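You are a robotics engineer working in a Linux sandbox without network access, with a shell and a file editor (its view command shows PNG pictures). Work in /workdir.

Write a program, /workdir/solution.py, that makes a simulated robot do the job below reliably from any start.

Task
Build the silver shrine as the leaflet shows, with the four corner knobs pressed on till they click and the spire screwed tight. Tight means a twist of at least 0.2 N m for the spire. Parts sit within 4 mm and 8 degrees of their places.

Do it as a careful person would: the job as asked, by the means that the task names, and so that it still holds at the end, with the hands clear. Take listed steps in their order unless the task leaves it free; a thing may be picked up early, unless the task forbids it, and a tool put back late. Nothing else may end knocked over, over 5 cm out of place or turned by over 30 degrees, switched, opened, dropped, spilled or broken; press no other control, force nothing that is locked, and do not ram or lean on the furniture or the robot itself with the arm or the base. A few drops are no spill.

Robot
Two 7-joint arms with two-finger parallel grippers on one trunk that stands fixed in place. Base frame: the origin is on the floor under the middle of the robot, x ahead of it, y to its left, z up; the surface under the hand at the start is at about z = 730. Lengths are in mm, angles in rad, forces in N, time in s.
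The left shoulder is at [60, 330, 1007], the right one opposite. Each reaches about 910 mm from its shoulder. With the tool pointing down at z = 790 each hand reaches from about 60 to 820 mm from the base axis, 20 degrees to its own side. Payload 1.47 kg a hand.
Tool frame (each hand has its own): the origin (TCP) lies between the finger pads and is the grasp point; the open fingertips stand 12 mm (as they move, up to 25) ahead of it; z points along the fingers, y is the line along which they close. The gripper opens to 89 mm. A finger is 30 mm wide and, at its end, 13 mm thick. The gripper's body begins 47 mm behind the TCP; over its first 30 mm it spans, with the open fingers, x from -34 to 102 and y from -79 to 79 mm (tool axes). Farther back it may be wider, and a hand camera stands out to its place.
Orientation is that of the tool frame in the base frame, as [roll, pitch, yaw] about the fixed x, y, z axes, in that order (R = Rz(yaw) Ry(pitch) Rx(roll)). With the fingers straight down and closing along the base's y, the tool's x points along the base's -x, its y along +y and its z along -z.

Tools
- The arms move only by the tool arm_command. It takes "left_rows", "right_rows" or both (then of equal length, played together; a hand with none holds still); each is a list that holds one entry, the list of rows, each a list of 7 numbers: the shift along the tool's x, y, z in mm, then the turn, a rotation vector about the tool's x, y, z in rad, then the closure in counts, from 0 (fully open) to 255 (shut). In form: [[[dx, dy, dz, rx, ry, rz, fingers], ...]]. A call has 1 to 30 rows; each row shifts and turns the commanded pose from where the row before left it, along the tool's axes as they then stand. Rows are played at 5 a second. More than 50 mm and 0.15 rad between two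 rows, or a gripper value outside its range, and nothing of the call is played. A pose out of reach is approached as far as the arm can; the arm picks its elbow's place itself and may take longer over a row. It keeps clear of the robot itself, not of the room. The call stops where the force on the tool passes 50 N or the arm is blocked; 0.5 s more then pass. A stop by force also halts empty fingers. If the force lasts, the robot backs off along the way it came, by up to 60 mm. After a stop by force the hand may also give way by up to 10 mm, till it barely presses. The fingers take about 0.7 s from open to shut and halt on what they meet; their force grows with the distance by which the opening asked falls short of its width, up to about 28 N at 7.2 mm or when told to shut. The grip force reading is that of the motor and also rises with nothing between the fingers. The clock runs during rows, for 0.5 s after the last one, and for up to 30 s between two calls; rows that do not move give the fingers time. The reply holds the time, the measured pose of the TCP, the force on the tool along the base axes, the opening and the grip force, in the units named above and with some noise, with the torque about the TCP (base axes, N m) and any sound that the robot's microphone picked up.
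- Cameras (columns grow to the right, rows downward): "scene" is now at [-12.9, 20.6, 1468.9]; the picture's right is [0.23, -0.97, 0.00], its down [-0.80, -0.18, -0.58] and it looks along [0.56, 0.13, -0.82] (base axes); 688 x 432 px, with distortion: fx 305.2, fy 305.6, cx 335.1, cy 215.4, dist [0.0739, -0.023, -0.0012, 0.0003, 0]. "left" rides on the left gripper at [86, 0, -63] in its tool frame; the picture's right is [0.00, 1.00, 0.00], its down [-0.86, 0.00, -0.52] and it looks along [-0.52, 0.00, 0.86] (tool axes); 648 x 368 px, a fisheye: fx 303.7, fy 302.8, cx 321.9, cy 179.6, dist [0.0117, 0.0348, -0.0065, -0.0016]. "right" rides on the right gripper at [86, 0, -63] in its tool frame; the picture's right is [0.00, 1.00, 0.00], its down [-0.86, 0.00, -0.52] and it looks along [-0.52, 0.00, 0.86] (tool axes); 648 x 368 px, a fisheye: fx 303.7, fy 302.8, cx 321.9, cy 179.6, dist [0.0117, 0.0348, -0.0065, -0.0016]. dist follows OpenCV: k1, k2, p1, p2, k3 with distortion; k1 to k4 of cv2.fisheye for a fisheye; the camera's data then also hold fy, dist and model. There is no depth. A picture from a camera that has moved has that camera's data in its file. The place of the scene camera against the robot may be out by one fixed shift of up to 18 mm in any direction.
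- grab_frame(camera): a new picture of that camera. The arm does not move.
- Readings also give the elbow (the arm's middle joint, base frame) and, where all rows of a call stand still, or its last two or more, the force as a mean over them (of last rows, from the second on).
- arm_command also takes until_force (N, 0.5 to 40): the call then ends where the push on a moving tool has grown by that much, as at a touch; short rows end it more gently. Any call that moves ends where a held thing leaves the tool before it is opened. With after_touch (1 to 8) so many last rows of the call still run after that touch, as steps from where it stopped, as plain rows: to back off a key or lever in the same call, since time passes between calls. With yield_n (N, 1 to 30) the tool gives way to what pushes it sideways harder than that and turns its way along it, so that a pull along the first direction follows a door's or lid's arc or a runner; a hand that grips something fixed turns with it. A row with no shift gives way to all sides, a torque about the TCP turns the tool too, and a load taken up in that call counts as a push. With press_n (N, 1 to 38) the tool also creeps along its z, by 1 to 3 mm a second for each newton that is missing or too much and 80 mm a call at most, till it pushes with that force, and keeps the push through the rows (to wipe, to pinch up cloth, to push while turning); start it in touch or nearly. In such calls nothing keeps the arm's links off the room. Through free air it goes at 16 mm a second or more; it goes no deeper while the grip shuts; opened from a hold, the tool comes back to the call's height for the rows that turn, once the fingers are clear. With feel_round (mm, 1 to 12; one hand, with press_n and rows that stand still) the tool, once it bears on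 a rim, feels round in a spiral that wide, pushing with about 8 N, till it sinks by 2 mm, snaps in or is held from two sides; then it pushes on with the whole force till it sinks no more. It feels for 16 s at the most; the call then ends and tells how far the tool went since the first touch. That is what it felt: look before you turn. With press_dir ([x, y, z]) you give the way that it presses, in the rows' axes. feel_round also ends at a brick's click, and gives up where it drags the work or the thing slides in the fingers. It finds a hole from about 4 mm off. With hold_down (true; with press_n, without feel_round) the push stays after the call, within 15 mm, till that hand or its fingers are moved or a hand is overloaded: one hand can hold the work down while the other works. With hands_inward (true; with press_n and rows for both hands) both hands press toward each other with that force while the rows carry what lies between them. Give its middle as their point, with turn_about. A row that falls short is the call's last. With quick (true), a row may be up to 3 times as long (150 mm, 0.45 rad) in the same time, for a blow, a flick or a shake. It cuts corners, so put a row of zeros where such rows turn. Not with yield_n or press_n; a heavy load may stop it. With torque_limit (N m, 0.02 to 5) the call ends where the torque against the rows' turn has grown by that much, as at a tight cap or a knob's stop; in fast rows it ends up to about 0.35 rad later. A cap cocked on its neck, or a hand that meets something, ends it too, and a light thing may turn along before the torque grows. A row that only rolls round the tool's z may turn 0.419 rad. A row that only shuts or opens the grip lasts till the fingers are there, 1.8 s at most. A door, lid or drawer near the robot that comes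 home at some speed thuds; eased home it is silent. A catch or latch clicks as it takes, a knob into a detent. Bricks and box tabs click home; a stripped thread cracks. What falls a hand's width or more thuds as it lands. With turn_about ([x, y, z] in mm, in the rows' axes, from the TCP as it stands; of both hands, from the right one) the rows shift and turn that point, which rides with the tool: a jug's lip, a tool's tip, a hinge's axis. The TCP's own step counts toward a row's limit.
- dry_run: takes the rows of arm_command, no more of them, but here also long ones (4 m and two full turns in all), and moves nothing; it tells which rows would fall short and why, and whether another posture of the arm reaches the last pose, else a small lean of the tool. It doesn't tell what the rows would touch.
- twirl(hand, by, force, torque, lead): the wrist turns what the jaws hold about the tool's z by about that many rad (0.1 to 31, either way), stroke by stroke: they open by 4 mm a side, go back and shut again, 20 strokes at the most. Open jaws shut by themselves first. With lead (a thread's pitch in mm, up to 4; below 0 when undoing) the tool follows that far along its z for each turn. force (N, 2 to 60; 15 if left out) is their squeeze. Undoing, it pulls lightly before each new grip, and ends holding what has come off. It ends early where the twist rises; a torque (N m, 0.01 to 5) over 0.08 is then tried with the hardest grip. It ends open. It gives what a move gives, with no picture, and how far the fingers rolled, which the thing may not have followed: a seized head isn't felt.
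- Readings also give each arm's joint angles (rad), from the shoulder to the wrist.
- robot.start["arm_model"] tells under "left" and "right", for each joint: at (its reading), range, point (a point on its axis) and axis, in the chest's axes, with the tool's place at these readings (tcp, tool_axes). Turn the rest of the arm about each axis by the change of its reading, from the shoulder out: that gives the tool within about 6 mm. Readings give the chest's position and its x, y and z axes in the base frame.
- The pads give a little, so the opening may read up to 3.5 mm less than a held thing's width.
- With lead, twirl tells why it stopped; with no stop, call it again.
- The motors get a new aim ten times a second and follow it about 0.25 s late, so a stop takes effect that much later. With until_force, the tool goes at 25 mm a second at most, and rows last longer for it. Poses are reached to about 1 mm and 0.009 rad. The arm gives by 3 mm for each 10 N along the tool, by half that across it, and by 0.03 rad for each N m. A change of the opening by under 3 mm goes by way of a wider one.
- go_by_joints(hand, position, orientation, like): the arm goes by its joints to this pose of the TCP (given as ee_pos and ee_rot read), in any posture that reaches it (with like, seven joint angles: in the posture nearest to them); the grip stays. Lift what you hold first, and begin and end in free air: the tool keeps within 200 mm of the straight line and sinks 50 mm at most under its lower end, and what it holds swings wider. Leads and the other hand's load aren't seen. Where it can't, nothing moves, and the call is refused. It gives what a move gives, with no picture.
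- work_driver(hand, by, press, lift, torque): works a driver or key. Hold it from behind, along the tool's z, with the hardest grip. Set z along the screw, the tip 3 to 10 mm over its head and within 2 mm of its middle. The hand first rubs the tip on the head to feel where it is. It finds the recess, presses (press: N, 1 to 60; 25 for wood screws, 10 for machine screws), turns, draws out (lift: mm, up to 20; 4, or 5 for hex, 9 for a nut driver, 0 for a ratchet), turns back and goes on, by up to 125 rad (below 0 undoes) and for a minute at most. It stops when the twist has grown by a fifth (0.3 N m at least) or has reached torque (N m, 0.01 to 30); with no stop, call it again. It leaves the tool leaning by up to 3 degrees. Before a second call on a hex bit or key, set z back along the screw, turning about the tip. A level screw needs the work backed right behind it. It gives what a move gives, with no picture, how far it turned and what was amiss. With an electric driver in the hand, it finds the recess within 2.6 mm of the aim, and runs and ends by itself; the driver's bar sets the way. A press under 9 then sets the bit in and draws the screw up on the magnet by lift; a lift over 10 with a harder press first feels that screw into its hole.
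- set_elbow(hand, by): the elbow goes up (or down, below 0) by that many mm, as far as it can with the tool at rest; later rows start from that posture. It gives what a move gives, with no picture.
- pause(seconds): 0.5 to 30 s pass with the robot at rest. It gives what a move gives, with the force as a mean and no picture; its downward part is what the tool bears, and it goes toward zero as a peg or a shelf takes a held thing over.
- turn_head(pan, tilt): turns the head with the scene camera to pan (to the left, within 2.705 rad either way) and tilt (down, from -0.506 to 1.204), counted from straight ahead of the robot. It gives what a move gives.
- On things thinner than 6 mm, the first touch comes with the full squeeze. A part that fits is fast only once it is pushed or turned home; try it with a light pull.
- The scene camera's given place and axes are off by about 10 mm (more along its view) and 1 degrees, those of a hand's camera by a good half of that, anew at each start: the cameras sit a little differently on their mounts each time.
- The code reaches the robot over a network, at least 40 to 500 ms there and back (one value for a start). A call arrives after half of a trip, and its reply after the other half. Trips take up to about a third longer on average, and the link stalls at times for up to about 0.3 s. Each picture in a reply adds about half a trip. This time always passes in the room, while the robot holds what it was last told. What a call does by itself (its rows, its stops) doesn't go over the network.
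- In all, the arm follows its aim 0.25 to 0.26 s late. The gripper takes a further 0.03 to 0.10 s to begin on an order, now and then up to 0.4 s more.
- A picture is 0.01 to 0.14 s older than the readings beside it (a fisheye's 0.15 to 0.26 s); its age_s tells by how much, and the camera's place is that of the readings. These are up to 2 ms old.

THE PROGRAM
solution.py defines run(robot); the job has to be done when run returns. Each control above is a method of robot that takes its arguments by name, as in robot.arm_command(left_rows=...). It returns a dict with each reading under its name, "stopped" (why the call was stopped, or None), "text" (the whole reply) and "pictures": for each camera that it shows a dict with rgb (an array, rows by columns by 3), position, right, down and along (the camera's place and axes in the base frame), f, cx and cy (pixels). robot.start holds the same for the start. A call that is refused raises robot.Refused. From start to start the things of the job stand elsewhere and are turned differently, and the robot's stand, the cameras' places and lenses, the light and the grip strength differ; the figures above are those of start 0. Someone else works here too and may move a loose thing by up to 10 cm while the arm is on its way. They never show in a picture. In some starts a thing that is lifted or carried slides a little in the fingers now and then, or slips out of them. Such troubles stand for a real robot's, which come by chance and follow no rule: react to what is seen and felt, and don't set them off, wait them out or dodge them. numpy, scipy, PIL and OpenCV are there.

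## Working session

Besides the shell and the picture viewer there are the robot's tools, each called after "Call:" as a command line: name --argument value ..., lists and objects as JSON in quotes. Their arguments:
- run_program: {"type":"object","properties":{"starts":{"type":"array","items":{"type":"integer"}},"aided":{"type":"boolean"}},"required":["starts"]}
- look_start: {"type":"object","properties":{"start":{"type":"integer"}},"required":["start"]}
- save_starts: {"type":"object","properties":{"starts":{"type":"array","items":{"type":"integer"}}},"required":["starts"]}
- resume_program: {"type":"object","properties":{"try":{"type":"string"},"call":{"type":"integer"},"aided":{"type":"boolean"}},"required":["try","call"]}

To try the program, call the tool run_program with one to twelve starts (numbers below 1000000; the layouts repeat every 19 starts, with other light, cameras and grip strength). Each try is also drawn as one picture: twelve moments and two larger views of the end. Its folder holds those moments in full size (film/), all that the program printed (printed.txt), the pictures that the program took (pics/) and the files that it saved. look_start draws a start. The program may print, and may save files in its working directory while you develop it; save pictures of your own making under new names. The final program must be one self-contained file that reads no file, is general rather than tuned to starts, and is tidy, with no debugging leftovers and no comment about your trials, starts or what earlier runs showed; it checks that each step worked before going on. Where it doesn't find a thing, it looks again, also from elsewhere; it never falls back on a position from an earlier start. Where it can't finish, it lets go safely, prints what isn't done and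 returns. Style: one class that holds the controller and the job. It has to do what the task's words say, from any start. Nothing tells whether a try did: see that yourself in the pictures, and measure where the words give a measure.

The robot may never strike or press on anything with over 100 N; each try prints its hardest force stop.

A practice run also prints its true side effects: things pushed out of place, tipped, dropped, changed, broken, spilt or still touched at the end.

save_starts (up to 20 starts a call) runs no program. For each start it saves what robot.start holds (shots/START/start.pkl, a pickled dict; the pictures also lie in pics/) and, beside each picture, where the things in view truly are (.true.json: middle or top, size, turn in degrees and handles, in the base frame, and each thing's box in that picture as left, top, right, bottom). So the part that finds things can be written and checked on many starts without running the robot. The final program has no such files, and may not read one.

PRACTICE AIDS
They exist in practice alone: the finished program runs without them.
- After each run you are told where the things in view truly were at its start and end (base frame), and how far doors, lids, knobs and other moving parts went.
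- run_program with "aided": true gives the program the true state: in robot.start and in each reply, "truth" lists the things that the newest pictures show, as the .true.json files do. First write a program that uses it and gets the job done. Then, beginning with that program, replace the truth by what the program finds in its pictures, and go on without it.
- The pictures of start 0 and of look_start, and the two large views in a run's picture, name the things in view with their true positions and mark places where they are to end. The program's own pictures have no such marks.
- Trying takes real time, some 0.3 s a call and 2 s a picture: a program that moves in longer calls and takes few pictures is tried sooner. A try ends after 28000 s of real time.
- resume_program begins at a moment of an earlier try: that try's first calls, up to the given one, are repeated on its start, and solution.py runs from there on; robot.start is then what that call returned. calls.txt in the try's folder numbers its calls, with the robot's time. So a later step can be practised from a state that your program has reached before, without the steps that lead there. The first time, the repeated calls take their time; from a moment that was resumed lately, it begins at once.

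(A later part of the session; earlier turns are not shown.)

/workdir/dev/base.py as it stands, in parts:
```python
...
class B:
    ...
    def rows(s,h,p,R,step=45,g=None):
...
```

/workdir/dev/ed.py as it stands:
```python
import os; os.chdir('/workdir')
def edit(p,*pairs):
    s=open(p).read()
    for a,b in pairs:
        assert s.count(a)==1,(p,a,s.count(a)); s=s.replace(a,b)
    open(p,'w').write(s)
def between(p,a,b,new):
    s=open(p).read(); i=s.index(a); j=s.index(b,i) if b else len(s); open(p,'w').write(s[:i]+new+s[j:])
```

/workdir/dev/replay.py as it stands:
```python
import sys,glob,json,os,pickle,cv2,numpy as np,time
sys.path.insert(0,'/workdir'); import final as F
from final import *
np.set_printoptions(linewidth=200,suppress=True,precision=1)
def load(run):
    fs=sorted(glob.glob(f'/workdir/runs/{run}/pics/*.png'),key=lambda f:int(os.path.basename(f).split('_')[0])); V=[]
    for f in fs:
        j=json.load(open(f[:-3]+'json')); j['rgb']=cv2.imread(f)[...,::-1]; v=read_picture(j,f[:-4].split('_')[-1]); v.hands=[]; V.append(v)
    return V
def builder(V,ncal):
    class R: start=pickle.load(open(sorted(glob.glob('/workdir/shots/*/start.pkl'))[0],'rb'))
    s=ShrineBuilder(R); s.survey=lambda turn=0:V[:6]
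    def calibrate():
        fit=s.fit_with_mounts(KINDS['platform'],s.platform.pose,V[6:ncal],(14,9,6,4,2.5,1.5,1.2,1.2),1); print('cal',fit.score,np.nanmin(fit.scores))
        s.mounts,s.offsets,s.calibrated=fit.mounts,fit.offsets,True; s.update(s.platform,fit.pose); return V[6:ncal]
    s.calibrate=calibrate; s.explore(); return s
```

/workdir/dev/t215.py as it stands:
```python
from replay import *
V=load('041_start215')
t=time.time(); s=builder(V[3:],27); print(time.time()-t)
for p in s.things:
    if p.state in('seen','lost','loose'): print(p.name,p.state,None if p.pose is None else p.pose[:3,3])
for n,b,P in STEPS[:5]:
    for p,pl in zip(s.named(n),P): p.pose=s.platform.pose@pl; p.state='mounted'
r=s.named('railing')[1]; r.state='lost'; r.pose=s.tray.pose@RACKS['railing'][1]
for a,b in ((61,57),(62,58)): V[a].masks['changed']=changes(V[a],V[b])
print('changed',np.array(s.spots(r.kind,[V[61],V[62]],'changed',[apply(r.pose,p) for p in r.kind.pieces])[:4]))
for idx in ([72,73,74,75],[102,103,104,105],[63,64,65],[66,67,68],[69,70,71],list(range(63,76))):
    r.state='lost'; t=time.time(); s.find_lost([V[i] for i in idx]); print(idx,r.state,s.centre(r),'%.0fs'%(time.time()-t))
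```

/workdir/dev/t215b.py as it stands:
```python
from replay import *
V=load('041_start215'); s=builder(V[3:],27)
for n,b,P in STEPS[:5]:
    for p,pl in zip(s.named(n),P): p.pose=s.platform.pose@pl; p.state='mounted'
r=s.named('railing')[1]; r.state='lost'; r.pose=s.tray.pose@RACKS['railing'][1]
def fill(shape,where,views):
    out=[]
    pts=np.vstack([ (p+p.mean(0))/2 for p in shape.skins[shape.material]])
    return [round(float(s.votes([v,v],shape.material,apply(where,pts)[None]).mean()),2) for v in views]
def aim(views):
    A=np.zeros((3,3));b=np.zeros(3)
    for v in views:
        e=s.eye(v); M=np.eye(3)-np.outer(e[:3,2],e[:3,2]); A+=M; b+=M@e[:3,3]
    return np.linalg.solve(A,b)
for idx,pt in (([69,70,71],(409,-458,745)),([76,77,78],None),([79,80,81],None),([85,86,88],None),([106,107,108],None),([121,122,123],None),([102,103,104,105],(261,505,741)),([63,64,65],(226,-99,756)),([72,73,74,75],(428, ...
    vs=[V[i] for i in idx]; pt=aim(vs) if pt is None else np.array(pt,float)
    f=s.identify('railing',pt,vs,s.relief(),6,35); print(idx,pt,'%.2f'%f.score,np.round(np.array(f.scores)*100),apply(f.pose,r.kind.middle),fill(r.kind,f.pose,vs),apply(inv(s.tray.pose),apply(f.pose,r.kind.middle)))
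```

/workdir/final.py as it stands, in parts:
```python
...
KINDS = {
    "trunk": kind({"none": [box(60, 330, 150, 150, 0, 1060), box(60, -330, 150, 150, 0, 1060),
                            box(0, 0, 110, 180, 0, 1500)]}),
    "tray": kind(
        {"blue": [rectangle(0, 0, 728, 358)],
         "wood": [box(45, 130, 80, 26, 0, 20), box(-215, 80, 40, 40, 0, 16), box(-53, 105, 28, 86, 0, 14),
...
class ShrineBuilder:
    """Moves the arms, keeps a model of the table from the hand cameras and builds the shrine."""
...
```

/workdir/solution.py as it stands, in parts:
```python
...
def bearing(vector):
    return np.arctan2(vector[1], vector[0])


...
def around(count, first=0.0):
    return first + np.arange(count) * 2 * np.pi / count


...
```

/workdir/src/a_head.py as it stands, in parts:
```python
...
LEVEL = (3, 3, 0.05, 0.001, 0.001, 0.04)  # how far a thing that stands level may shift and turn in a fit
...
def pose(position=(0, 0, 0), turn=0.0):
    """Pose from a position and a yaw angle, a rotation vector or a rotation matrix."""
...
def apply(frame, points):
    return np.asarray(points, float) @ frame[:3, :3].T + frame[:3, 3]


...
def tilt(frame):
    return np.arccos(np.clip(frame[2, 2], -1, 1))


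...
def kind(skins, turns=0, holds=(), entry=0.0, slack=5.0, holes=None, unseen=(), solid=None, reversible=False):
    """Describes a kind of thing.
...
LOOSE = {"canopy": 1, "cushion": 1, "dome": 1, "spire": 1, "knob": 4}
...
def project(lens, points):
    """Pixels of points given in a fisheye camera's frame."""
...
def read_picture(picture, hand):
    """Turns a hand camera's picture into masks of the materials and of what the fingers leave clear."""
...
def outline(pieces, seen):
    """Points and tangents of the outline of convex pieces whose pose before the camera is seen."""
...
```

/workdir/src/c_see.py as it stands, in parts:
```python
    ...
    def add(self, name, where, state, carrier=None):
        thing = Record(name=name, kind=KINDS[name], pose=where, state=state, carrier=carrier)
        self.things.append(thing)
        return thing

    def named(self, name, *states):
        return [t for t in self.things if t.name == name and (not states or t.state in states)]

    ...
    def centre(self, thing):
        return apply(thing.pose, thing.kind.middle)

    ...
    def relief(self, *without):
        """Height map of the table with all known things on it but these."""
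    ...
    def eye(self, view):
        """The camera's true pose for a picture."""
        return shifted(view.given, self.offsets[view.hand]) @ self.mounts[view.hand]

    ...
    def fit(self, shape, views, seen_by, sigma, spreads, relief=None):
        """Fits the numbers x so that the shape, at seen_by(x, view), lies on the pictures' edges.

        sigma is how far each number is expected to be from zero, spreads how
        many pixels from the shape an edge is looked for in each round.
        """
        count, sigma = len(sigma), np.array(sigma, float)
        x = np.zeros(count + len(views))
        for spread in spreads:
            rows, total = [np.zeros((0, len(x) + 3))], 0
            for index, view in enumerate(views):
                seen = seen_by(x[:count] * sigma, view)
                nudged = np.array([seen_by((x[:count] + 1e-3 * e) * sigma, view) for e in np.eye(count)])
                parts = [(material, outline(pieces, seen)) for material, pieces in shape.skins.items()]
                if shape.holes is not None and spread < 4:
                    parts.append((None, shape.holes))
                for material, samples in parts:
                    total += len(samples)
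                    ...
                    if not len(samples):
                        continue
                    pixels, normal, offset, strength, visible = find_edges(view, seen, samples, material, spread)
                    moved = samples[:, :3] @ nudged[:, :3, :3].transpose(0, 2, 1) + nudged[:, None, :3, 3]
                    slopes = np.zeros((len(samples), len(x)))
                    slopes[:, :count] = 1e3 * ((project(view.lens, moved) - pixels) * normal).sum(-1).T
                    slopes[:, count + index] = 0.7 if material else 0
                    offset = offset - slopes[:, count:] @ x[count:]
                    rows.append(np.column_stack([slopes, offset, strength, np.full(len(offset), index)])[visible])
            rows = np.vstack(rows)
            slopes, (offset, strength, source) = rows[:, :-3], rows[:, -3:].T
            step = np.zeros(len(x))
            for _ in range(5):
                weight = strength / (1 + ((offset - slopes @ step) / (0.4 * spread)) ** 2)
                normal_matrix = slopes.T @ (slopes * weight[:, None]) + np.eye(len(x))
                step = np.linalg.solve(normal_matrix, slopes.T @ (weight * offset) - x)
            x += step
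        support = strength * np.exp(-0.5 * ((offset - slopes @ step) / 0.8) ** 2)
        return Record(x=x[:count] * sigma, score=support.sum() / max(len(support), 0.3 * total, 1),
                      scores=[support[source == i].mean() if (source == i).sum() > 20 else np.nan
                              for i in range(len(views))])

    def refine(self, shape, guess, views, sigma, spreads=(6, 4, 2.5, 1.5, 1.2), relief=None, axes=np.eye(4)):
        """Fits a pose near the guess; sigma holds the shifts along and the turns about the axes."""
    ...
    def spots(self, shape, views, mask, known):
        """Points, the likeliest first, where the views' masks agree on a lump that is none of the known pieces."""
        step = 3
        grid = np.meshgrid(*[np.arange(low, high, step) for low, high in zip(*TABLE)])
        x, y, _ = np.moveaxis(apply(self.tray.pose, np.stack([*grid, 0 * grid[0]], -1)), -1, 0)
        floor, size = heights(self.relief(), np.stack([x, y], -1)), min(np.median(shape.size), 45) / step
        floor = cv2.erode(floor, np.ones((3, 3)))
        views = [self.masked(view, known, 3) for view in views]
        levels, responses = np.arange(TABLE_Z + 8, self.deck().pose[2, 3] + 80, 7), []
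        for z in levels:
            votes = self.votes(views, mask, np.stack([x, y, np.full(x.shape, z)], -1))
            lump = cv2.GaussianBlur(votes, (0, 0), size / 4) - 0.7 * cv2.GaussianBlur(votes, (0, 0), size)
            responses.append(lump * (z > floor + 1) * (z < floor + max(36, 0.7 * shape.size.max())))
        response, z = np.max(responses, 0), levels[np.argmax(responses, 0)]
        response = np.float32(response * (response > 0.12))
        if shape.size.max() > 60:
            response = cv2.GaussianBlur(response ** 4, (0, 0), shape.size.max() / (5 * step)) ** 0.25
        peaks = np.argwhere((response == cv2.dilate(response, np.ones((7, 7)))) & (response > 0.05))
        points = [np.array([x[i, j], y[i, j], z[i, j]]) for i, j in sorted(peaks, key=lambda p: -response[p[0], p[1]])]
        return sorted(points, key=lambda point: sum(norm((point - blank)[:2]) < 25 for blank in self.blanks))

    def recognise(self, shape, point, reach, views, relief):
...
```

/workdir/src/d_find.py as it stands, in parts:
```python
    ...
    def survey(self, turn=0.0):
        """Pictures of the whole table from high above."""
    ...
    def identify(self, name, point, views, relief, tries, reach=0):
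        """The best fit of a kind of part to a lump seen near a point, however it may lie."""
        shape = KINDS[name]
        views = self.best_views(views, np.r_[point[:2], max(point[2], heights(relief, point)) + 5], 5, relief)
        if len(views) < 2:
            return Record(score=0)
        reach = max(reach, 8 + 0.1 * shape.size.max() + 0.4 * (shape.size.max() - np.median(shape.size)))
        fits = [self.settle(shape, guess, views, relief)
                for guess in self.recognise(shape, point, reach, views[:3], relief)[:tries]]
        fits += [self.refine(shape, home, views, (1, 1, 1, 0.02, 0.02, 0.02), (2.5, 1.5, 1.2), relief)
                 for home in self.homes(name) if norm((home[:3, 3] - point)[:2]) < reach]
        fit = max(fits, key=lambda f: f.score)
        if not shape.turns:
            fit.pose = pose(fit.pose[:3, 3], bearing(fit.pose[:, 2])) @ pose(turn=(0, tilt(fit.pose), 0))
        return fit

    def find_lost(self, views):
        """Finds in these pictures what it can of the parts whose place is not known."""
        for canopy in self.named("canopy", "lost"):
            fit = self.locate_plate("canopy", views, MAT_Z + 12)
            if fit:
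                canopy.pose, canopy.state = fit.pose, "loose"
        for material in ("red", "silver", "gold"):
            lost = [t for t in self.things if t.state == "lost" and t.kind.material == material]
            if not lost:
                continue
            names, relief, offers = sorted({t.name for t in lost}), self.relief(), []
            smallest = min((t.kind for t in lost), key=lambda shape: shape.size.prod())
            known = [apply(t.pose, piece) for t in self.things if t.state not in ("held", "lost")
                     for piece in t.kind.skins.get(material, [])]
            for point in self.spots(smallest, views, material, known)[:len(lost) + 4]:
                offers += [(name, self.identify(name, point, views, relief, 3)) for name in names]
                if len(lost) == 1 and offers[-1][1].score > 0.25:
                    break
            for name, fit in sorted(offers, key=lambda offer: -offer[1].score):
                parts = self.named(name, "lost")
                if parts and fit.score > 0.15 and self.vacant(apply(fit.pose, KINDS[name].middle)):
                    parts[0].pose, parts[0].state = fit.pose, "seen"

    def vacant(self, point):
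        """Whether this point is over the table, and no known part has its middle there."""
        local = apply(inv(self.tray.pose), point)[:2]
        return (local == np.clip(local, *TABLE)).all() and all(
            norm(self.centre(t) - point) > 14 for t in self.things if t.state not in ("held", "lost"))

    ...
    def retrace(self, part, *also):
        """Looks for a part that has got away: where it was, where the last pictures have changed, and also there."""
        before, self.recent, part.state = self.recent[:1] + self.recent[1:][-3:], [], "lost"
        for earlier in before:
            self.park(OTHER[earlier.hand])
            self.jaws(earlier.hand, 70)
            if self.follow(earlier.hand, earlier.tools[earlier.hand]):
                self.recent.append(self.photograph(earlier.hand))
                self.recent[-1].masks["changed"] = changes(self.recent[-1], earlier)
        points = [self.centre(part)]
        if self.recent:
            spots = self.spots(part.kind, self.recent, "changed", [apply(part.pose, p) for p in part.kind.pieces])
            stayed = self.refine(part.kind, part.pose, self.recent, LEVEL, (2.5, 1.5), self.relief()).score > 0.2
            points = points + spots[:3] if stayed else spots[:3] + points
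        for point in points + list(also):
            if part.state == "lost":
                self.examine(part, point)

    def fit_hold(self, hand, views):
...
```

```bash
cd /workdir; export OMP_NUM_THREADS=1 OPENBLAS_NUM_THREADS=1; PYTHONPATH=dev python3 - <<'E'
from ed import *
edit('src/c_see.py',
("""        many pixels from the shape an edge is looked for in each round.
""","""        many pixels from the shape an edge is looked for in each round. The
        score tells how well the edges bear the fit out: in all, in each view,
        and in the direction in which they do so least.
"""),
("np.zeros((0, len(x) + 3))], 0","np.zeros((0, len(x) + 4))], 0"),
("""                    rows.append(np.column_stack([slopes, offset, strength, np.full(len(offset), index)])[visible])
""","""                    rows.append(np.column_stack([slopes, offset, strength, bearing(normal.T),
                                                 np.full(len(offset), index)])[visible])
"""),
("slopes, (offset, strength, source) = rows[:, :-3], rows[:, -3:].T","slopes, (offset, strength, direction, source) = rows[:, :-4], rows[:, -4:].T"),
("""        return Record(x=x[:count] * sigma, score=support.sum() / max(len(support), 0.3 * total, 1),
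                      scores=[support[source == i].mean() if (source == i).sum() > 20 else np.nan
                              for i in range(len(views))])
""","""        facing, members = np.cos(direction[:, None] - around(6) / 2) ** 6, [source == i for i in range(len(views))]
        weakest = sum(m.mean() * (support[m] @ facing[m] / (facing[m].sum(0) + 1)).min() for m in members if m.any())
        return Record(x=x[:count] * sigma, score=support.sum() / max(len(support), 0.3 * total, 1), weakest=weakest,
                      scores=[support[m].mean() if m.sum() > 20 else np.nan for m in members])
"""))
E
sh dev/build.sh; cp data/final_041.py solution.py; cd dev; sed -i "s/'%.2f'%f.score,np.round/'%.2f weakest %.2f'%(f.score,f.weakest),np.round/; s/,(\[63,64,65\],(226,-99,756))//" t215b.py; python3 t215b.py; cd ..; grep -a -l -E "examine p[0-9]+ (railing|pillar|gable|arch) loose" runs/*/log.txt | xargs grep -a -H -E "examine p[0-9]+ (railing|pillar|gable|arch) " | cut -c1-150
```

```text
1945 final.py
cal 0.30208669215814044 0.24408174072240116
[69, 70, 71] [ 409. -458.  745.] 0.26 weakest 0.18 [38. 20. 18.] [ 428.6 -485.1  732. ] [0.99, 1.0, 1.0] [604.9  40.7 -13. ]
[76, 77, 78] [162.5  -5.7 736.2] 0.20 weakest 0.01 [24. 29.  2.] [164.2  23.3 762.5] [1.0, 1.0, 0.49] [  99.6 -229.7   17.5]
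[79, 80, 81] [163.8  22.1 777. ] 0.18 weakest 0.00 [23.  1. 24.] [165.1  -8.9 764.6] [0.96, 1.0, 1.0] [ 131.9 -228.5   19.6]
[85, 86, 88] [169.3  50.3 756.1] 0.06 weakest 0.01 [12.  3.  4.] [196.2  70.3 740.4] [0.44, 0.39, 0.41] [  52.3 -198.3   -4.6]
[106, 107, 108] [ 162.9 -247.6  744.2] 0.25 weakest 0.01 [27. 21.] [ 163.3 -213.7  763.6] [1.0, 1.0, 1.0] [ 336.7 -227.8   18.6]
[121, 122, 123] [ 158.1 -191.9  735.5] 0.23 weakest 0.01 [ 2. 43.] [ 172.3 -225.2  755.3] [1.0, 0.21, 0.23] [ 348.  -218.7   10.3]
[102, 103, 104, 105] [261. 505. 741.] 0.39 weakest 0.11 [45. 25.] [250.2 504.2 741.3] [0.94, 0.83, 0.0, 0.0] [-382.2 -149.4   -3.7]
[72, 73, 74, 75] [ 428. -489.  732.] 0.47 weakest 0.29 [51. 41.] [ 428.1 -489.4  732. ] [0.33, 0.0, 0.98, 0.81] [609.3  40.2 -13. ]
runs/026_start122/log.txt:168 296s examine p37 arch loose 0.34 [682   8 765] t0 moved [ -0.4  -0.1 -22.8] TRUE [-0.5  0.4  0.3] t0
runs/026_start122/log.txt:466 823s examine p75 railing loose 0.27 [ 474 -131  764] t125 moved [-0.3 -0.  -0.4] TRUE [-1.2  0.7  0.3] t126
runs/026_start122/log.txt:506 925s examine p81 railing loose 0.30 [ 474 -159  765] t127 moved [  0.5 -26.9  -0.5] TRUE [-1.4  0.4 -0.1] t127
runs/026_start122/log.txt:538 1002s examine p87 railing loose 0.30 [ 477 -162  764] t128 moved [ 3.4 -3.3 -1.1] TRUE [-1.3  0.2 -1.5] t130
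runs/026_start122/log.txt:576 1103s examine p93 railing loose 0.31 [ 476 -185  766] t130 moved [  0.5 -22.9  -0.5] TRUE [-1.6  0.1 -0.1] t131
runs/026_start122/log.txt:614 1202s examine p99 railing lost 0.14 [ 476 -185  766] t131 moved [0. 0. 0.] TRUE? [([458.0, -246.0, 747.0], 90), ([511.0,
runs/026_start122/log.txt:637 1302s examine p106 railing loose 0.27 [ 465 -245  749] t91 moved [0.2 0.4 0.1] TRUE [-0.3  0.8  1.5] t90
runs/026_start122/log.txt:646 1348s examine p109 railing loose 0.27 [ 465 -245  748] t91 moved [ 0.1 -0.  -0.2] TRUE [-0.2  0.7  1.3] t90
runs/026_start124/log.txt:523 817s examine p77 pillar lost 0.09 [ 270 -283  743] t92 moved [0. 0. 0.] TRUE? []
runs/026_start124/log.txt:617 1010s examine p94 pillar lost 0.15 [171 121 774] t110 moved [0. 0. 0.] TRUE? []
runs/026_start124/log.txt:736 1402s examine p126 pillar loose 0.15 [198 -42 736] t90 moved [-11.6  39.9  -0.9] TRUE? []
runs/026_start124/log.txt:745 1448s examine p129 pillar lost 0.14 [198 -42 736] t90 moved [0. 0. 0.] TRUE? []
runs/026_start124/log.txt:834 1730s examine p152 pillar lost 0.09 [253 337 739] t89 moved [0. 0. 0.] TRUE? []
runs/026_start124/log.txt:860 1838s examine p159 pillar lost 0.13 [227 -57 793] t119 moved [0. 0. 0.] TRUE? []
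runs/026_start124/log.txt:884 1936s examine p166 pillar loose 0.31 [ 573 -162  764] t0 moved [ 0.2 -0.2 -1. ] TRUE [ 0.1  0.6 -0.6] t0
runs/026_start124/log.txt:961 2134s examine p182 pillar lost 0.13 [451 417 755] t89 moved [0. 0. 0.] TRUE? []
runs/026_start126/log.txt:350 618s examine p61 railing lost 0.14 [257 -14 758] t85 moved [0. 0. 0.] TRUE? [([436.0, -198.0, 772.0], 0), ([434.0, -308.
runs/026_start126/log.txt:412 771s examine p72 railing loose 0.26 [ 434 -308  766] t0 moved [-1.   0.1  0.6] TRUE [-0.4 -0.1  1.1] t0
runs/026_start128/log.txt:458 823s examine p72 pillar lost 0.07 [355 -23 806] t127 moved [0. 0. 0.] TRUE? []
runs/026_start128/log.txt:522 983s examine p83 pillar loose 0.28 [ 622 -108  765] t0 moved [-0.1 -0.1 -0.5] TRUE [-0.6  0.  -0.1] t0
runs/027_start122/log.txt:466 820s examine p75 railing loose 0.35 [ 516 -135  768] t108 moved [-0.1 -0.1 -0.3] TRUE [ 0.6  0.5 -0.5] t109
runs/028_start121/log.txt:136 256s examine p34 arch lost 0.04 [683 -92 765] t0 moved [ 75.3 -24.7  15.5] TRUE [-3.5  0.6 -0.5] t5
runs/028_start121/log.txt:148 308s examine p37 arch lost 0.07 [683 -92 765] t0 moved [-86.7  11.3  57.5] TRUE [-3.5  0.6 -0.5] t5
runs/028_start121/log.txt:158 355s examine p40 arch loose 0.29 [683 -93 766] t5 moved [ 4.1 -0.6  0.7] TRUE [ 0.6 -0.   0.2] t5
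runs/028_start121/log.txt:219 479s examine p50 arch loose 0.41 [691 -93 773] t115 moved [ -4.1   0.7 -23.3] TRUE [1.1 0.  2.7] t115
runs/028_start121/log.txt:265 584s examine p57 arch loose 0.40 [691 -89 774] t115 moved [-19.2  46.5  19.5] TRUE [ 1.  -0.2  3.5] t115
runs/028_start121/log.txt:315 692s examine p64 arch loose 0.21 [690 -91 775] t112 moved [-21.6  42.3  15.5] TRUE [ 1.6 -3.4  6.5] t115
runs/028_start122/log.txt:129 218s examine p33 arch loose 0.33 [682   8 765] t0 moved [-0.4  0.5 -0.2] TRUE [-0.1  0.2  0.3] t0
runs/028_start122/log.txt:503 798s examine p76 pillar loose 0.33 [668 -88 776] t101 moved [-10.6  67.9 -88.7] TRUE [-0.3  0.3 -0.4] t102
runs/028_start124/log.txt:537 835s examine p81 pillar loose 0.38 [509  99 754] t89 moved [-2.9 34.3 -4.5] TRUE [ 0.9 -0.9  0.5] t90
runs/028_start126/log.txt:548 831s examine p78 pillar loose 0.35 [ 636 -338  768] t106 moved [  70.2  -20.2 -106.1] TRUE [-0.5  0.  -0. ] t106
runs/028_start127/log.txt:435 756s examine p67 railing loose 0.44 [ 343 -244  765] t0 moved [ 0.5 -0.3  1.1] TRUE [1.1 0.1 0.6] t0
runs/028_start128/log.txt:507 820s examine p74 pillar loose 0.28 [549 -11 755] t76 moved [21.2  8.2  2. ] TRUE [-0.9  0.   1. ] t76
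runs/030_start122/log.txt:478 771s examine p75 pillar lost 0.06 [ 672 -157  765] t0 moved [ 71.2 -10.   12. ] TRUE? []
runs/030_start122/log.txt:490 821s examine p78 pillar lost 0.08 [ 672 -157  765] t0 moved [-42.8   5.   54. ] TRUE? []
runs/030_start122/log.txt:500 869s examine p81 pillar lost 0.06 [ 672 -157  765] t0 moved [302.2 -46.   68. ] TRUE? []
runs/030_start122/log.txt:510 916s examine p84 pillar lost 0.10 [ 672 -157  765] t0 moved [0. 0. 0.] TRUE? []
runs/030_start122/log.txt:520 962s examine p87 pillar lost 0.10 [ 672 -157  765] t0 moved [214.4 238.6  80. ] TRUE? []
runs/030_start122/log.txt:543 1059s examine p94 pillar loose 0.23 [ 557 -291  769] t106 moved [ 0.   0.2 -0.3] TRUE [-0.5  0.3  0.1] t106
runs/030_start122/log.txt:605 1188s examine p100 pillar loose 0.22 [ 557 -292  768] t106 moved [-0.4 -1.2 -0.9] TRUE [-0.1  0.4 -0.1] t106
runs/040_start200/log.txt:407 628s examine p63 railing loose 0.23 [392 -82 765] t0 moved [ 0.3 -0.2  1.5] 
runs/040_start204/log.txt:416 629s examine p63 railing loose 0.27 [ 590 -370  759] t179 moved [  0.5 -29.   -0.2] 
```

```bash
cd /workdir/dev; export OMP_NUM_THREADS=1 OPENBLAS_NUM_THREADS=1; cat > weak.py <<'E'
from replay import *
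import re
class R: start=pickle.load(open(sorted(glob.glob('/workdir/shots/*/start.pkl'))[0],'rb'))
cases=[]
for f in sorted(glob.glob('/workdir/runs/0[234]*/log.txt')):
    for l in open(f,errors='ignore'):
        m=re.search(r'examine p(\d+) (railing|pillar|gable|arch) loose (\S+)',l)
        if m: cases.append((os.path.dirname(f),int(m[1]),m[2],m[3],l.split('moved')[1].strip()[:70]))
for d,p,name,sc,rest in cases[int(sys.argv[1])::2]:
    try:
        s=ShrineBuilder(R); V=[]
        for k in (p-2,p-1,p):
            f=glob.glob(f'{d}/p{k:03d}_*.pkl')[0]; P,off,st,mounts,things=pickle.load(open(f,'rb')); s.offsets,s.mounts=off,mounts; V.append(read_picture(P,f.split('_')[-2]))
        after=pickle.load(open(glob.glob(f'{d}/p{p+1:03d}_*.pkl')[0],'rb'))[4]
        for (n,T,state,_),(n2,T2,state2,_) in zip(things,after):
            t=s.add(n,T,state)
            if n==name and state2=='loose': part,goal=t,T2
        s.tray=s.named('tray')[0]; s.platform=s.named('platform')[0]
        c=apply(goal,part.kind.middle); f=s.identify(name,c+(5,-5,0),V,s.relief(part),6,0)
        print(d[-12:],p,name,sc,'now %.2f weakest %.2f'%(f.score,f.weakest),apply(f.pose,part.kind.middle)-c,'t%.0f'%np.degrees(tilt(f.pose)),rest[-32:],flush=True)
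    except Exception as e: print(d[-12:],p,name,repr(e)[:80])
E
(python3 weak.py 0 > /tmp/w0 &  python3 weak.py 1 > /tmp/w1; wait); sort /tmp/w0 /tmp/w1
```

```text
026_start122 106 railing 0.27 now 0.14 weakest 0.01 [16.9  3.  14.9] t154 4 0.1] TRUE [-0.3  0.8  1.5] t90
026_start122 109 railing IndexError('list index out of range')
026_start122 37 arch 0.34 now 0.34 weakest 0.27 [0. 0. 0.] t0  -22.8] TRUE [-0.5  0.4  0.3] t0
026_start122 75 railing 0.27 now 0.27 weakest 0.23 [-0.   0.   0.1] t126 -0.4] TRUE [-1.2  0.7  0.3] t126
026_start122 81 railing 0.30 now 0.30 weakest 0.24 [ 0.1  0.  -0.1] t127 -0.5] TRUE [-1.4  0.4 -0.1] t127
026_start122 87 railing 0.30 now 0.29 weakest 0.26 [-0. -0. -0.] t128 -1.1] TRUE [-1.3  0.2 -1.5] t130
026_start122 93 railing 0.31 now 0.31 weakest 0.25 [-0.  -0.   0.1] t131 -0.5] TRUE [-1.6  0.1 -0.1] t131
026_start124 126 pillar AttributeError("'types.SimpleNamespace' object has no attribute 'weakest'")
026_start124 166 pillar 0.31 now 0.31 weakest 0.18 [-0.  0. -0.] t0 2 -1. ] TRUE [ 0.1  0.6 -0.6] t0
026_start126 72 railing 0.26 now 0.27 weakest 0.03 [ 1.  -0.2 16.5] t169 1  0.6] TRUE [-0.4 -0.1  1.1] t0
026_start128 83 pillar 0.28 now 0.28 weakest 0.17 [0. 0. 0.] t0 1 -0.5] TRUE [-0.6  0.  -0.1] t0
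027_start122 75 railing 0.35 now 0.35 weakest 0.26 [ 0. -0. -0.] t109 -0.3] TRUE [ 0.6  0.5 -0.5] t109
028_start121 40 arch 0.29 now 0.27 weakest 0.19 [-0.1 -0.2 -0.2] t6 6  0.7] TRUE [ 0.6 -0.   0.2] t5
028_start121 50 arch 0.41 now 0.02 weakest 0.01 [ -9.6 -11.4   2.3] t2 7 -23.3] TRUE [1.1 0.  2.7] t115
028_start121 57 arch 0.40 now 0.15 weakest 0.09 [ 27.6  -2.9 -56.2] t90 19.5] TRUE [ 1.  -0.2  3.5] t115
028_start121 64 arch IndexError('list index out of range')
028_start122 33 arch 0.33 now 0.33 weakest 0.23 [-0. -0. -0.] t0 5 -0.2] TRUE [-0.1  0.2  0.3] t0
028_start122 76 pillar 0.33 now 0.33 weakest 0.20 [ 0.  -0.   0.1] t102 88.7] TRUE [-0.3  0.3 -0.4] t102
028_start124 81 pillar 0.38 now 0.38 weakest 0.16 [ 0.  -0.2  0.1] t89  -4.5] TRUE [ 0.9 -0.9  0.5] t90
028_start126 78 pillar 0.35 now 0.35 weakest 0.24 [ 0.1 -0.  -0.1] t106 06.1] TRUE [-0.5  0.  -0. ] t106
028_start127 67 railing 0.44 now 0.44 weakest 0.21 [ 0. -0. -0.] t0 -0.3  1.1] TRUE [1.1 0.1 0.6] t0
028_start128 74 pillar 0.28 now 0.28 weakest 0.13 [0. 0. 0.] t76   2. ] TRUE [-0.9  0.   1. ] t76
030_start122 100 pillar 0.22 now 0.22 weakest 0.13 [0.1 0.  0.2] t106 -0.9] TRUE [-0.1  0.4 -0.1] t106
030_start122 94 pillar 0.23 now 0.23 weakest 0.12 [ 0. -0.  0.] t107 -0.3] TRUE [-0.5  0.3  0.1] t106
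040_start200 63 railing 0.23 now 0.28 weakest 0.05 [-3.9  0.8  2.1] t12 [ 0.3 -0.2  1.5]
040_start204 63 railing 0.27 now 0.27 weakest 0.18 [-0.  0.  0.] t179 [  0.5 -29.   -0.2]
```

```bash
cd /workdir; export OMP_NUM_THREADS=1 OPENBLAS_NUM_THREADS=1; PYTHONPATH=dev python3 - <<'E'
from ed import *
edit('src/c_see.py',
("""        return sorted(points, key=lambda point: sum(norm((point - blank)[:2]) < 25 for blank in self.blanks))
""","""        return sorted(points, key=self.doubts)

    def doubts(self, point):
        \"\"\"How often a part has been looked for near this point in vain.\"\"\"
        return sum(norm((point - blank)[:2]) < 25 for blank in self.blanks)
"""))
edit('src/d_find.py',
("""        fit = max(fits, key=lambda f: f.score)
        if not shape.turns:
""","""        for fit in fits if shape.turns else ():
            fit.score = min(fit.score, 2.5 * fit.weakest)  # a long part's sides alone would match any straight strip
        fit = max(fits, key=lambda f: f.score)
        if not shape.turns:
"""),
("""                offers += [(name, self.identify(name, point, views, relief, 3)) for name in names]
                if len(lost) == 1 and offers[-1][1].score > 0.25:
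                    break
            for name, fit in sorted(offers, key=lambda offer: -offer[1].score):
                parts = self.named(name, "lost")
                if parts and fit.score > 0.15 and self.vacant(apply(fit.pose, KINDS[name].middle)):
                    parts[0].pose, parts[0].state = fit.pose, "seen"
""","""                for name in names:
                    fit = self.identify(name, point, views, relief, 3)
                    if fit.score > 0.15 and self.vacant(middle := apply(fit.pose, KINDS[name].middle)):
                        offers.append((fit.score * 0.6 ** self.doubts(middle), name, fit.pose, middle))
                if len(lost) == 1 and offers and offers[-1][0] > 0.25:
                    break
            for _, name, where, middle in sorted(offers, key=lambda offer: -offer[0]):
                parts = self.named(name, "lost")
                if parts and self.vacant(middle):
                    parts[0].pose, parts[0].state = where, "seen"
"""),
("""        if part.state == "lost":
            self.find_lost(views + self.survey(turn))
""","""        if part.state == "lost" or self.doubts(self.centre(part)):
            part.state = "lost"
            self.find_lost(views + self.survey(turn))
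"""))
E
sh dev/build.sh; cp data/final_041.py solution.py; awk 'length>120' final.py; cd dev; (python3 weak.py 0 > /tmp/w0 &  python3 weak.py 1 > /tmp/w1; wait); sort /tmp/w0 /tmp/w1 | cut -c1-90; python3 t215.py
```

```text
1955 final.py
026_start122 106 railing 0.27 now 0.12 weakest 0.06 [17.  21.  14.8] t154 4 0.1] TRUE [-0.
026_start122 109 railing IndexError('list index out of range')
026_start122 37 arch 0.34 now 0.34 weakest 0.27 [0. 0. 0.] t0  -22.8] TRUE [-0.5  0.4  0.3
026_start122 75 railing 0.27 now 0.27 weakest 0.23 [-0.   0.   0.1] t126 -0.4] TRUE [-1.2 
026_start122 81 railing 0.30 now 0.30 weakest 0.24 [ 0.1  0.  -0.1] t127 -0.5] TRUE [-1.4 
026_start122 87 railing 0.30 now 0.29 weakest 0.26 [-0. -0. -0.] t128 -1.1] TRUE [-1.3  0.
026_start122 93 railing 0.31 now 0.31 weakest 0.25 [-0.  -0.   0.1] t131 -0.5] TRUE [-1.6 
026_start124 126 pillar AttributeError("'types.SimpleNamespace' object has no attribute 'w
026_start124 166 pillar 0.31 now 0.31 weakest 0.18 [-0.  0. -0.] t0 2 -1. ] TRUE [ 0.1  0.
026_start126 72 railing 0.26 now 0.26 weakest 0.17 [ 0.  0. -0.] t0 1  0.6] TRUE [-0.4 -0.
026_start128 83 pillar 0.28 now 0.28 weakest 0.17 [0. 0. 0.] t0 1 -0.5] TRUE [-0.6  0.  -0
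027_start122 75 railing 0.35 now 0.35 weakest 0.26 [ 0. -0. -0.] t109 -0.3] TRUE [ 0.6  0.
028_start121 40 arch 0.29 now 0.27 weakest 0.19 [-0.1 -0.2 -0.2] t6 6  0.7] TRUE [ 0.6 -0.
028_start121 50 arch 0.41 now 0.02 weakest 0.01 [-24.3 -11.6  12.4] t27 7 -23.3] TRUE [1.1
028_start121 57 arch 0.40 now 0.15 weakest 0.09 [ 27.6  -2.9 -56.2] t90 19.5] TRUE [ 1.  -
028_start121 64 arch IndexError('list index out of range')
028_start122 33 arch 0.33 now 0.33 weakest 0.23 [-0. -0. -0.] t0 5 -0.2] TRUE [-0.1  0.2  
028_start122 76 pillar 0.33 now 0.33 weakest 0.20 [ 0.  -0.   0.1] t102 88.7] TRUE [-0.3  
028_start124 81 pillar 0.38 now 0.38 weakest 0.16 [ 0.  -0.2  0.1] t89  -4.5] TRUE [ 0.9 -
028_start126 78 pillar 0.35 now 0.35 weakest 0.24 [ 0.1 -0.  -0.1] t106 06.1] TRUE [-0.5  
028_start127 67 railing 0.44 now 0.44 weakest 0.21 [ 0. -0. -0.] t0 -0.3  1.1] TRUE [1.1 0
028_start128 74 pillar 0.28 now 0.28 weakest 0.13 [0. 0. 0.] t76   2. ] TRUE [-0.9  0.   1
030_start122 100 pillar 0.22 now 0.22 weakest 0.13 [0.1 0.  0.2] t106 -0.9] TRUE [-0.1  0.
030_start122 94 pillar 0.23 now 0.23 weakest 0.12 [ 0. -0.  0.] t107 -0.3] TRUE [-0.5  0.3
040_start200 63 railing 0.23 now 0.23 weakest 0.12 [0. 0. 0.] t0 [ 0.3 -0.2  1.5]
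040_start204 63 railing 0.27 now 0.27 weakest 0.18 [-0.  0.  0.] t179 [  0.5 -29.   -0.2]
cal 0.30208669215814044 0.24408174072240116
60.45304012298584
platform loose [355.5 120.7 781.4]
canopy loose [303.3 359.7 745.1]
cushion seen [470.6  75.5 745. ]
dome seen [550. 413. 745.]
spire seen [213.1 225.9 745. ]
knob seen [ 249.9 -308.9  730. ]
knob seen [ 310.2 -288.4  730. ]
knob seen [446.5 -59.2 745. ]
knob seen [383.1 -79.7 745. ]
changed [[ 409.3 -458.   745. ]
 [ 361.6 -175.4  752. ]]
[72, 73, 74, 75] seen [ 428.  -489.8  732. ] 10s
[102, 103, 104, 105] seen [261.2 504.8 740.9] 11s
[63, 64, 65] lost [261.2 504.8 740.9] 10s
[66, 67, 68] lost [261.2 504.8 740.9] 15s
[69, 70, 71] seen [ 428.6 -485.1  732. ] 15s
[63, 64, 65, 66, 67, 68, 69, 70, 71, 72, 73, 74, 75] seen [ 428.5 -485.2  732. ] 16s
```

```bash
cd /workdir/dev; export OMP_NUM_THREADS=1 OPENBLAS_NUM_THREADS=1; cat > weak2.py <<'E'
from replay import *
class R: start=pickle.load(open(sorted(glob.glob('/workdir/shots/*/start.pkl'))[0],'rb'))
ims=[]
for d,p,name in (('028_start121',50,'arch'),('028_start121',57,'arch'),('026_start122',106,'railing')):
    d='/workdir/runs/'+d; s=ShrineBuilder(R); V=[]
    for k in (p-2,p-1,p):
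        f=glob.glob(f'{d}/p{k:03d}_*.pkl')[0]; P,off,st,mounts,things=pickle.load(open(f,'rb')); s.offsets,s.mounts=off,mounts; V.append(read_picture(P,f.split('_')[-2]))
    after=pickle.load(open(glob.glob(f'{d}/p{p+1:03d}_*.pkl')[0],'rb'))[4]
    for (n,T,state,_),(n2,T2,state2,_) in zip(things,after):
        t=s.add(n,T,state)
        if n==name: print(n,state,state2,T2[:3,3])
        if n==name and state2!='racked' and state2!='mounted': part,goal=t,T2
    s.tray=s.named('tray')[0]; s.platform=s.named('platform')[0]
    c=apply(goal,part.kind.middle); rel=s.relief(part); f=s.refine(part.kind,goal,V,LEVEL,(1.5,1.2),rel); print('at goal',f.score,f.weakest)
    f=s.identify(name,c+(5,-5,0),V,rel,6,0); print('identify',f.score,f.weakest)
    row=[]
    for v in V:
        im=v.rgb[...,::-1].copy()
        for T,col in ((goal,(0,255,0)),(f.pose,(255,0,255))):
            seen=inv(s.eye(v))@T
            for px in project(v.lens,apply(seen,outline(part.kind.pieces,seen)[:,:3])): cv2.circle(im,(int(px[0]),int(px[1])),1,col,-1)
        row.append(cv2.resize(im,(500,284)))
    ims.append(np.hstack(row))
cv2.imwrite('/tmp/sheet.png',np.vstack(ims))
E
python3 weak2.py
```

```text
arch lost lost [682.2 -88.  773. ]
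at goal 0.11429670481709216 0.01662625919004687
identify 0.41367061231517605 0.3292081988768396
arch lost lost [681.  -86.8 773.7]
at goal 0.14832464246924737 0.01688816384246419
identify 0.4064859164326514 0.32783832557382786
railing seen seen [ 465.2 -245.2  748.7]
railing mounted mounted [511.  128.1 781.2]
at goal 0.27572809244176355 0.19167932227714585
identify 0.2551394778926711 0.16074394675773732
```

View /tmp/sheet.png

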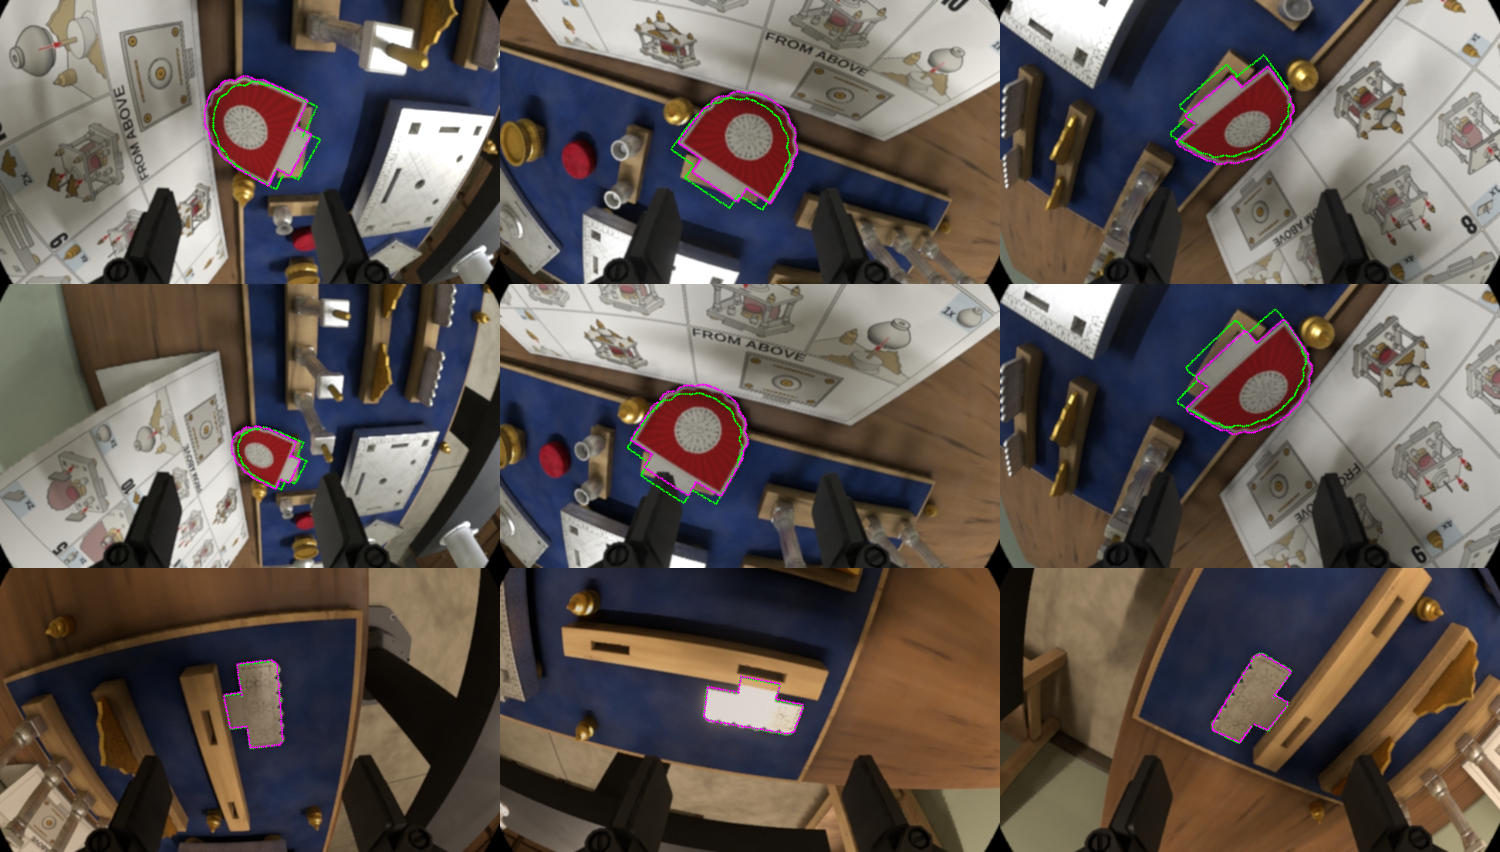

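```bash
cd /workdir/dev; export OMP_NUM_THREADS=1 OPENBLAS_NUM_THREADS=1; cat > bounds.py <<'E'
from replay import *
rows=[]
for d in sorted(glob.glob('/workdir/runs/0[34]*_start*')):
    fs=sorted(glob.glob(d+'/p1[0-9][0-9]_*.pkl')) or sorted(glob.glob(d+'/p0[3-9][0-9]_*.pkl'))
    fs=sorted(glob.glob(d+'/p03[2-5]_*.pkl'))
    if not fs: continue
    things=pickle.load(open(fs[-1],'rb'))[4]; tray=[T for n,T,*_ in things if n=='tray'][0]
    L=np.array([apply(inv(tray),T[:3,3])[:2] for n,T,st,_ in things if n in LOOSE and T is not None and st!='lost'])
    rows.append(np.r_[L.min(0),L.max(0)])
rows=np.array(rows); print(len(rows),rows.min(0)[:2],rows.max(0)[2:])
E
python3 bounds.py; cat > first.py <<'E'
from replay import *
for st in sys.argv[1:]:
    V=load('041_start'+st)[3:36]; n=6
    while V[n].hand=='right': n+=1
    m=n
    while V[m].hand=='left' and m-n<11 and abs(V[m].given[2,3]-np.array([970,1054,1085])).min()<9: m+=1
    s=builder(V,m); print(st,m,' '.join('%s %s;'%(p.name,np.round(p.pose[:3,3]).astype(int) if p.pose is not None else 'MISSING') for p in s.things if p.name in LOOSE),flush=True)
E
(python3 first.py 212 216 219 > /tmp/w0 & python3 first.py 214 218 223 > /tmp/w1; wait); cat /tmp/w0 /tmp/w1
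```

```text
19 [-395.6 -198.2] [446.  202.5]
cal 0.28716130773050086 0.23394887868069433
212 28 canopy [310 284 745]; cushion [584 271 742]; dome [463 325 745]; spire [574 124 745]; knob [ 567 -291  745]; knob [ 396 -249  745]; knob [472 -21 745]; knob [225 -45 745];
cal 0.30425765125686527 0.23649933279177318
216 28 canopy [463 221 746]; cushion [637  78 745]; dome [618 286 745]; spire [728 -33 745]; knob [ 371 -375  745]; knob [ 384 -325  745]; knob [ 683 -440  740]; knob [374 -85 745];
cal 0.2806951672566076 0.19885464683499018
219 28 canopy [391 342 745]; cushion [651 369 738]; dome [524 242 745]; spire [624 126 745]; knob [ 306 -301  730]; knob [ 366 -292  730]; knob [ 403 -284  746]; knob [ 504 -201  744];
cal 0.3093155704127684 0.218587557348203
214 28 canopy [430 219 745]; cushion [589  65 745]; dome [641 271 745]; spire [676   8 745]; knob [ 315 -462  735]; knob [ 486 -353  745]; knob [ 351 -262  745]; knob [ 394 -425  745];
cal 0.2735245516194164 0.231525996366274
218 28 canopy [390 332 746]; cushion [536  37 745]; dome [585 465 745]; spire [627 130 745]; knob [ 411 -266  764]; knob [ 292 -247  745]; knob [ 277 -181  745]; knob [334 -97 745];
cal 0.29446152665951886 0.24256704894219014
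223 27 canopy [412 315 745]; cushion [664 337 745]; dome [536 495 747]; spire [604 403 745]; knob [ 478 -176  745]; knob [ 482 -136  746]; knob [561 196 745]; knob [331 -21 745];
```

```bash
cd /workdir/dev; export OMP_NUM_THREADS=1 OPENBLAS_NUM_THREADS=1; cat > bounds.py <<'E'
from replay import *
for d in sorted(glob.glob('/workdir/runs/0[234]*_start*')):
    fs=sorted(glob.glob(d+'/p03[2-5]_*.pkl'))
    if not fs: continue
    try: things=pickle.load(open(fs[-1],'rb'))[4]; tray=[T for n,T,*_ in things if n=='tray'][0]
    except Exception: continue
    for n,T,st,*_ in things:
        if n in LOOSE and T is not None and st!='lost':
            c=apply(inv(tray)@T,KINDS[n].middle)
            if c[0]<-365 or c[1]<-178 or c[1]>195: print(d[-12:],n,c,'t%.0f'%np.degrees(tilt(T)))
E
python3 bounds.py
```

```text
020_start100 knob [ 397.1 -185.6   -7. ] t2
020_start101 spire [-103.2 -182.8   21.7] t0
020_start102 knob [ 326.3 -180.9   15.1] t0
020_start102 knob [  36.8 -178.1   15.4] t0
020_start103 dome [-367.3   27.6   21.1] t0
020_start103 spire [-379.8  128.5   21.4] t0
020_start104 dome [-385.5  136.7   15.3] t30
020_start105 cushion [-266.1  202.8    1.7] t21
020_start108 dome [-259.7  199.6   17.1] t25
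020_start109 dome [-388.4   33.9   14.9] t21
022_start100 knob [ 403.  -182.7   -9.2] t114
022_start105 cushion [-266.6  203.2    1.6] t23
022_start114 dome [-365.1  148.2   21.8] t0
025_start105 cushion [-266.6  203.2    1.6] t23
026_start105 cushion [-266.1  202.8    1.5] t22
026_start115 knob [ 401.5 -197.8  -13.5] t136
026_start115 knob [-387.4   42.3   -6.8] t129
026_start119 knob [ 403.8 -184.8   -8.1] t113
026_start120 knob [-108.1 -180.9   13.9] t138
026_start121 knob [ 328.2 -181.7    2. ] t164
026_start122 dome [-366.3   27.2   21.9] t0
026_start122 spire [-388.7  133.1   -7.2] t142
026_start123 dome [-385.3  136.4   15.9] t89
026_start124 cushion [-266.1  203.     1.7] t23
026_start127 dome [-260.   200.6   14.8] t38
026_start128 dome [-390.3   34.2   13.2] t90
028_start105 cushion [-266.2  203.1    1.4] t22
028_start114 dome [-365.8  148.4   21. ] t0
028_start115 spire [-390.1   48.9    6.3] t0
028_start115 knob [ 394.5 -197.6   -1.4] t22
028_start119 knob [ 392.1 -184.    -3.8] t63
028_start121 knob [ 326.7 -180.8   15. ] t0
028_start122 dome [-366.6   27.1   21. ] t0
028_start122 spire [-388.5  129.1   -9.2] t147
028_start123 dome [-385.5  136.2   15.1] t39
028_start124 cushion [-265.9  202.7    1.7] t22
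028_start127 dome [-260.2  200.4   15. ] t34
028_start128 dome [-388.6   33.5   14.4] t32
031_start132 spire [-267.2  200.2    6.3] t0
031_start133 dome [-365.3  148.4   21. ] t0
031_start134 spire [-387.5   48.1    7.6] t25
031_start134 knob [ 393.  -194.3   -2.4] t49
031_start143 cushion [-266.4  203.4    1.4] t23
040_start200 cushion [-266.3  203.3    1.1] t22
040_start203 dome [-260.2  200.7   15.2] t37
040_start204 dome [-387.1   33.6    4.3] t167
040_start209 dome [-365.5  148.4   21. ] t0
040_start210 spire [-391.7   51.3   -3.2] t129
040_start210 knob [ 403.  -194.9   -9.2] t115
040_start211 knob [ 177.4 -180.8   15. ] t0
```

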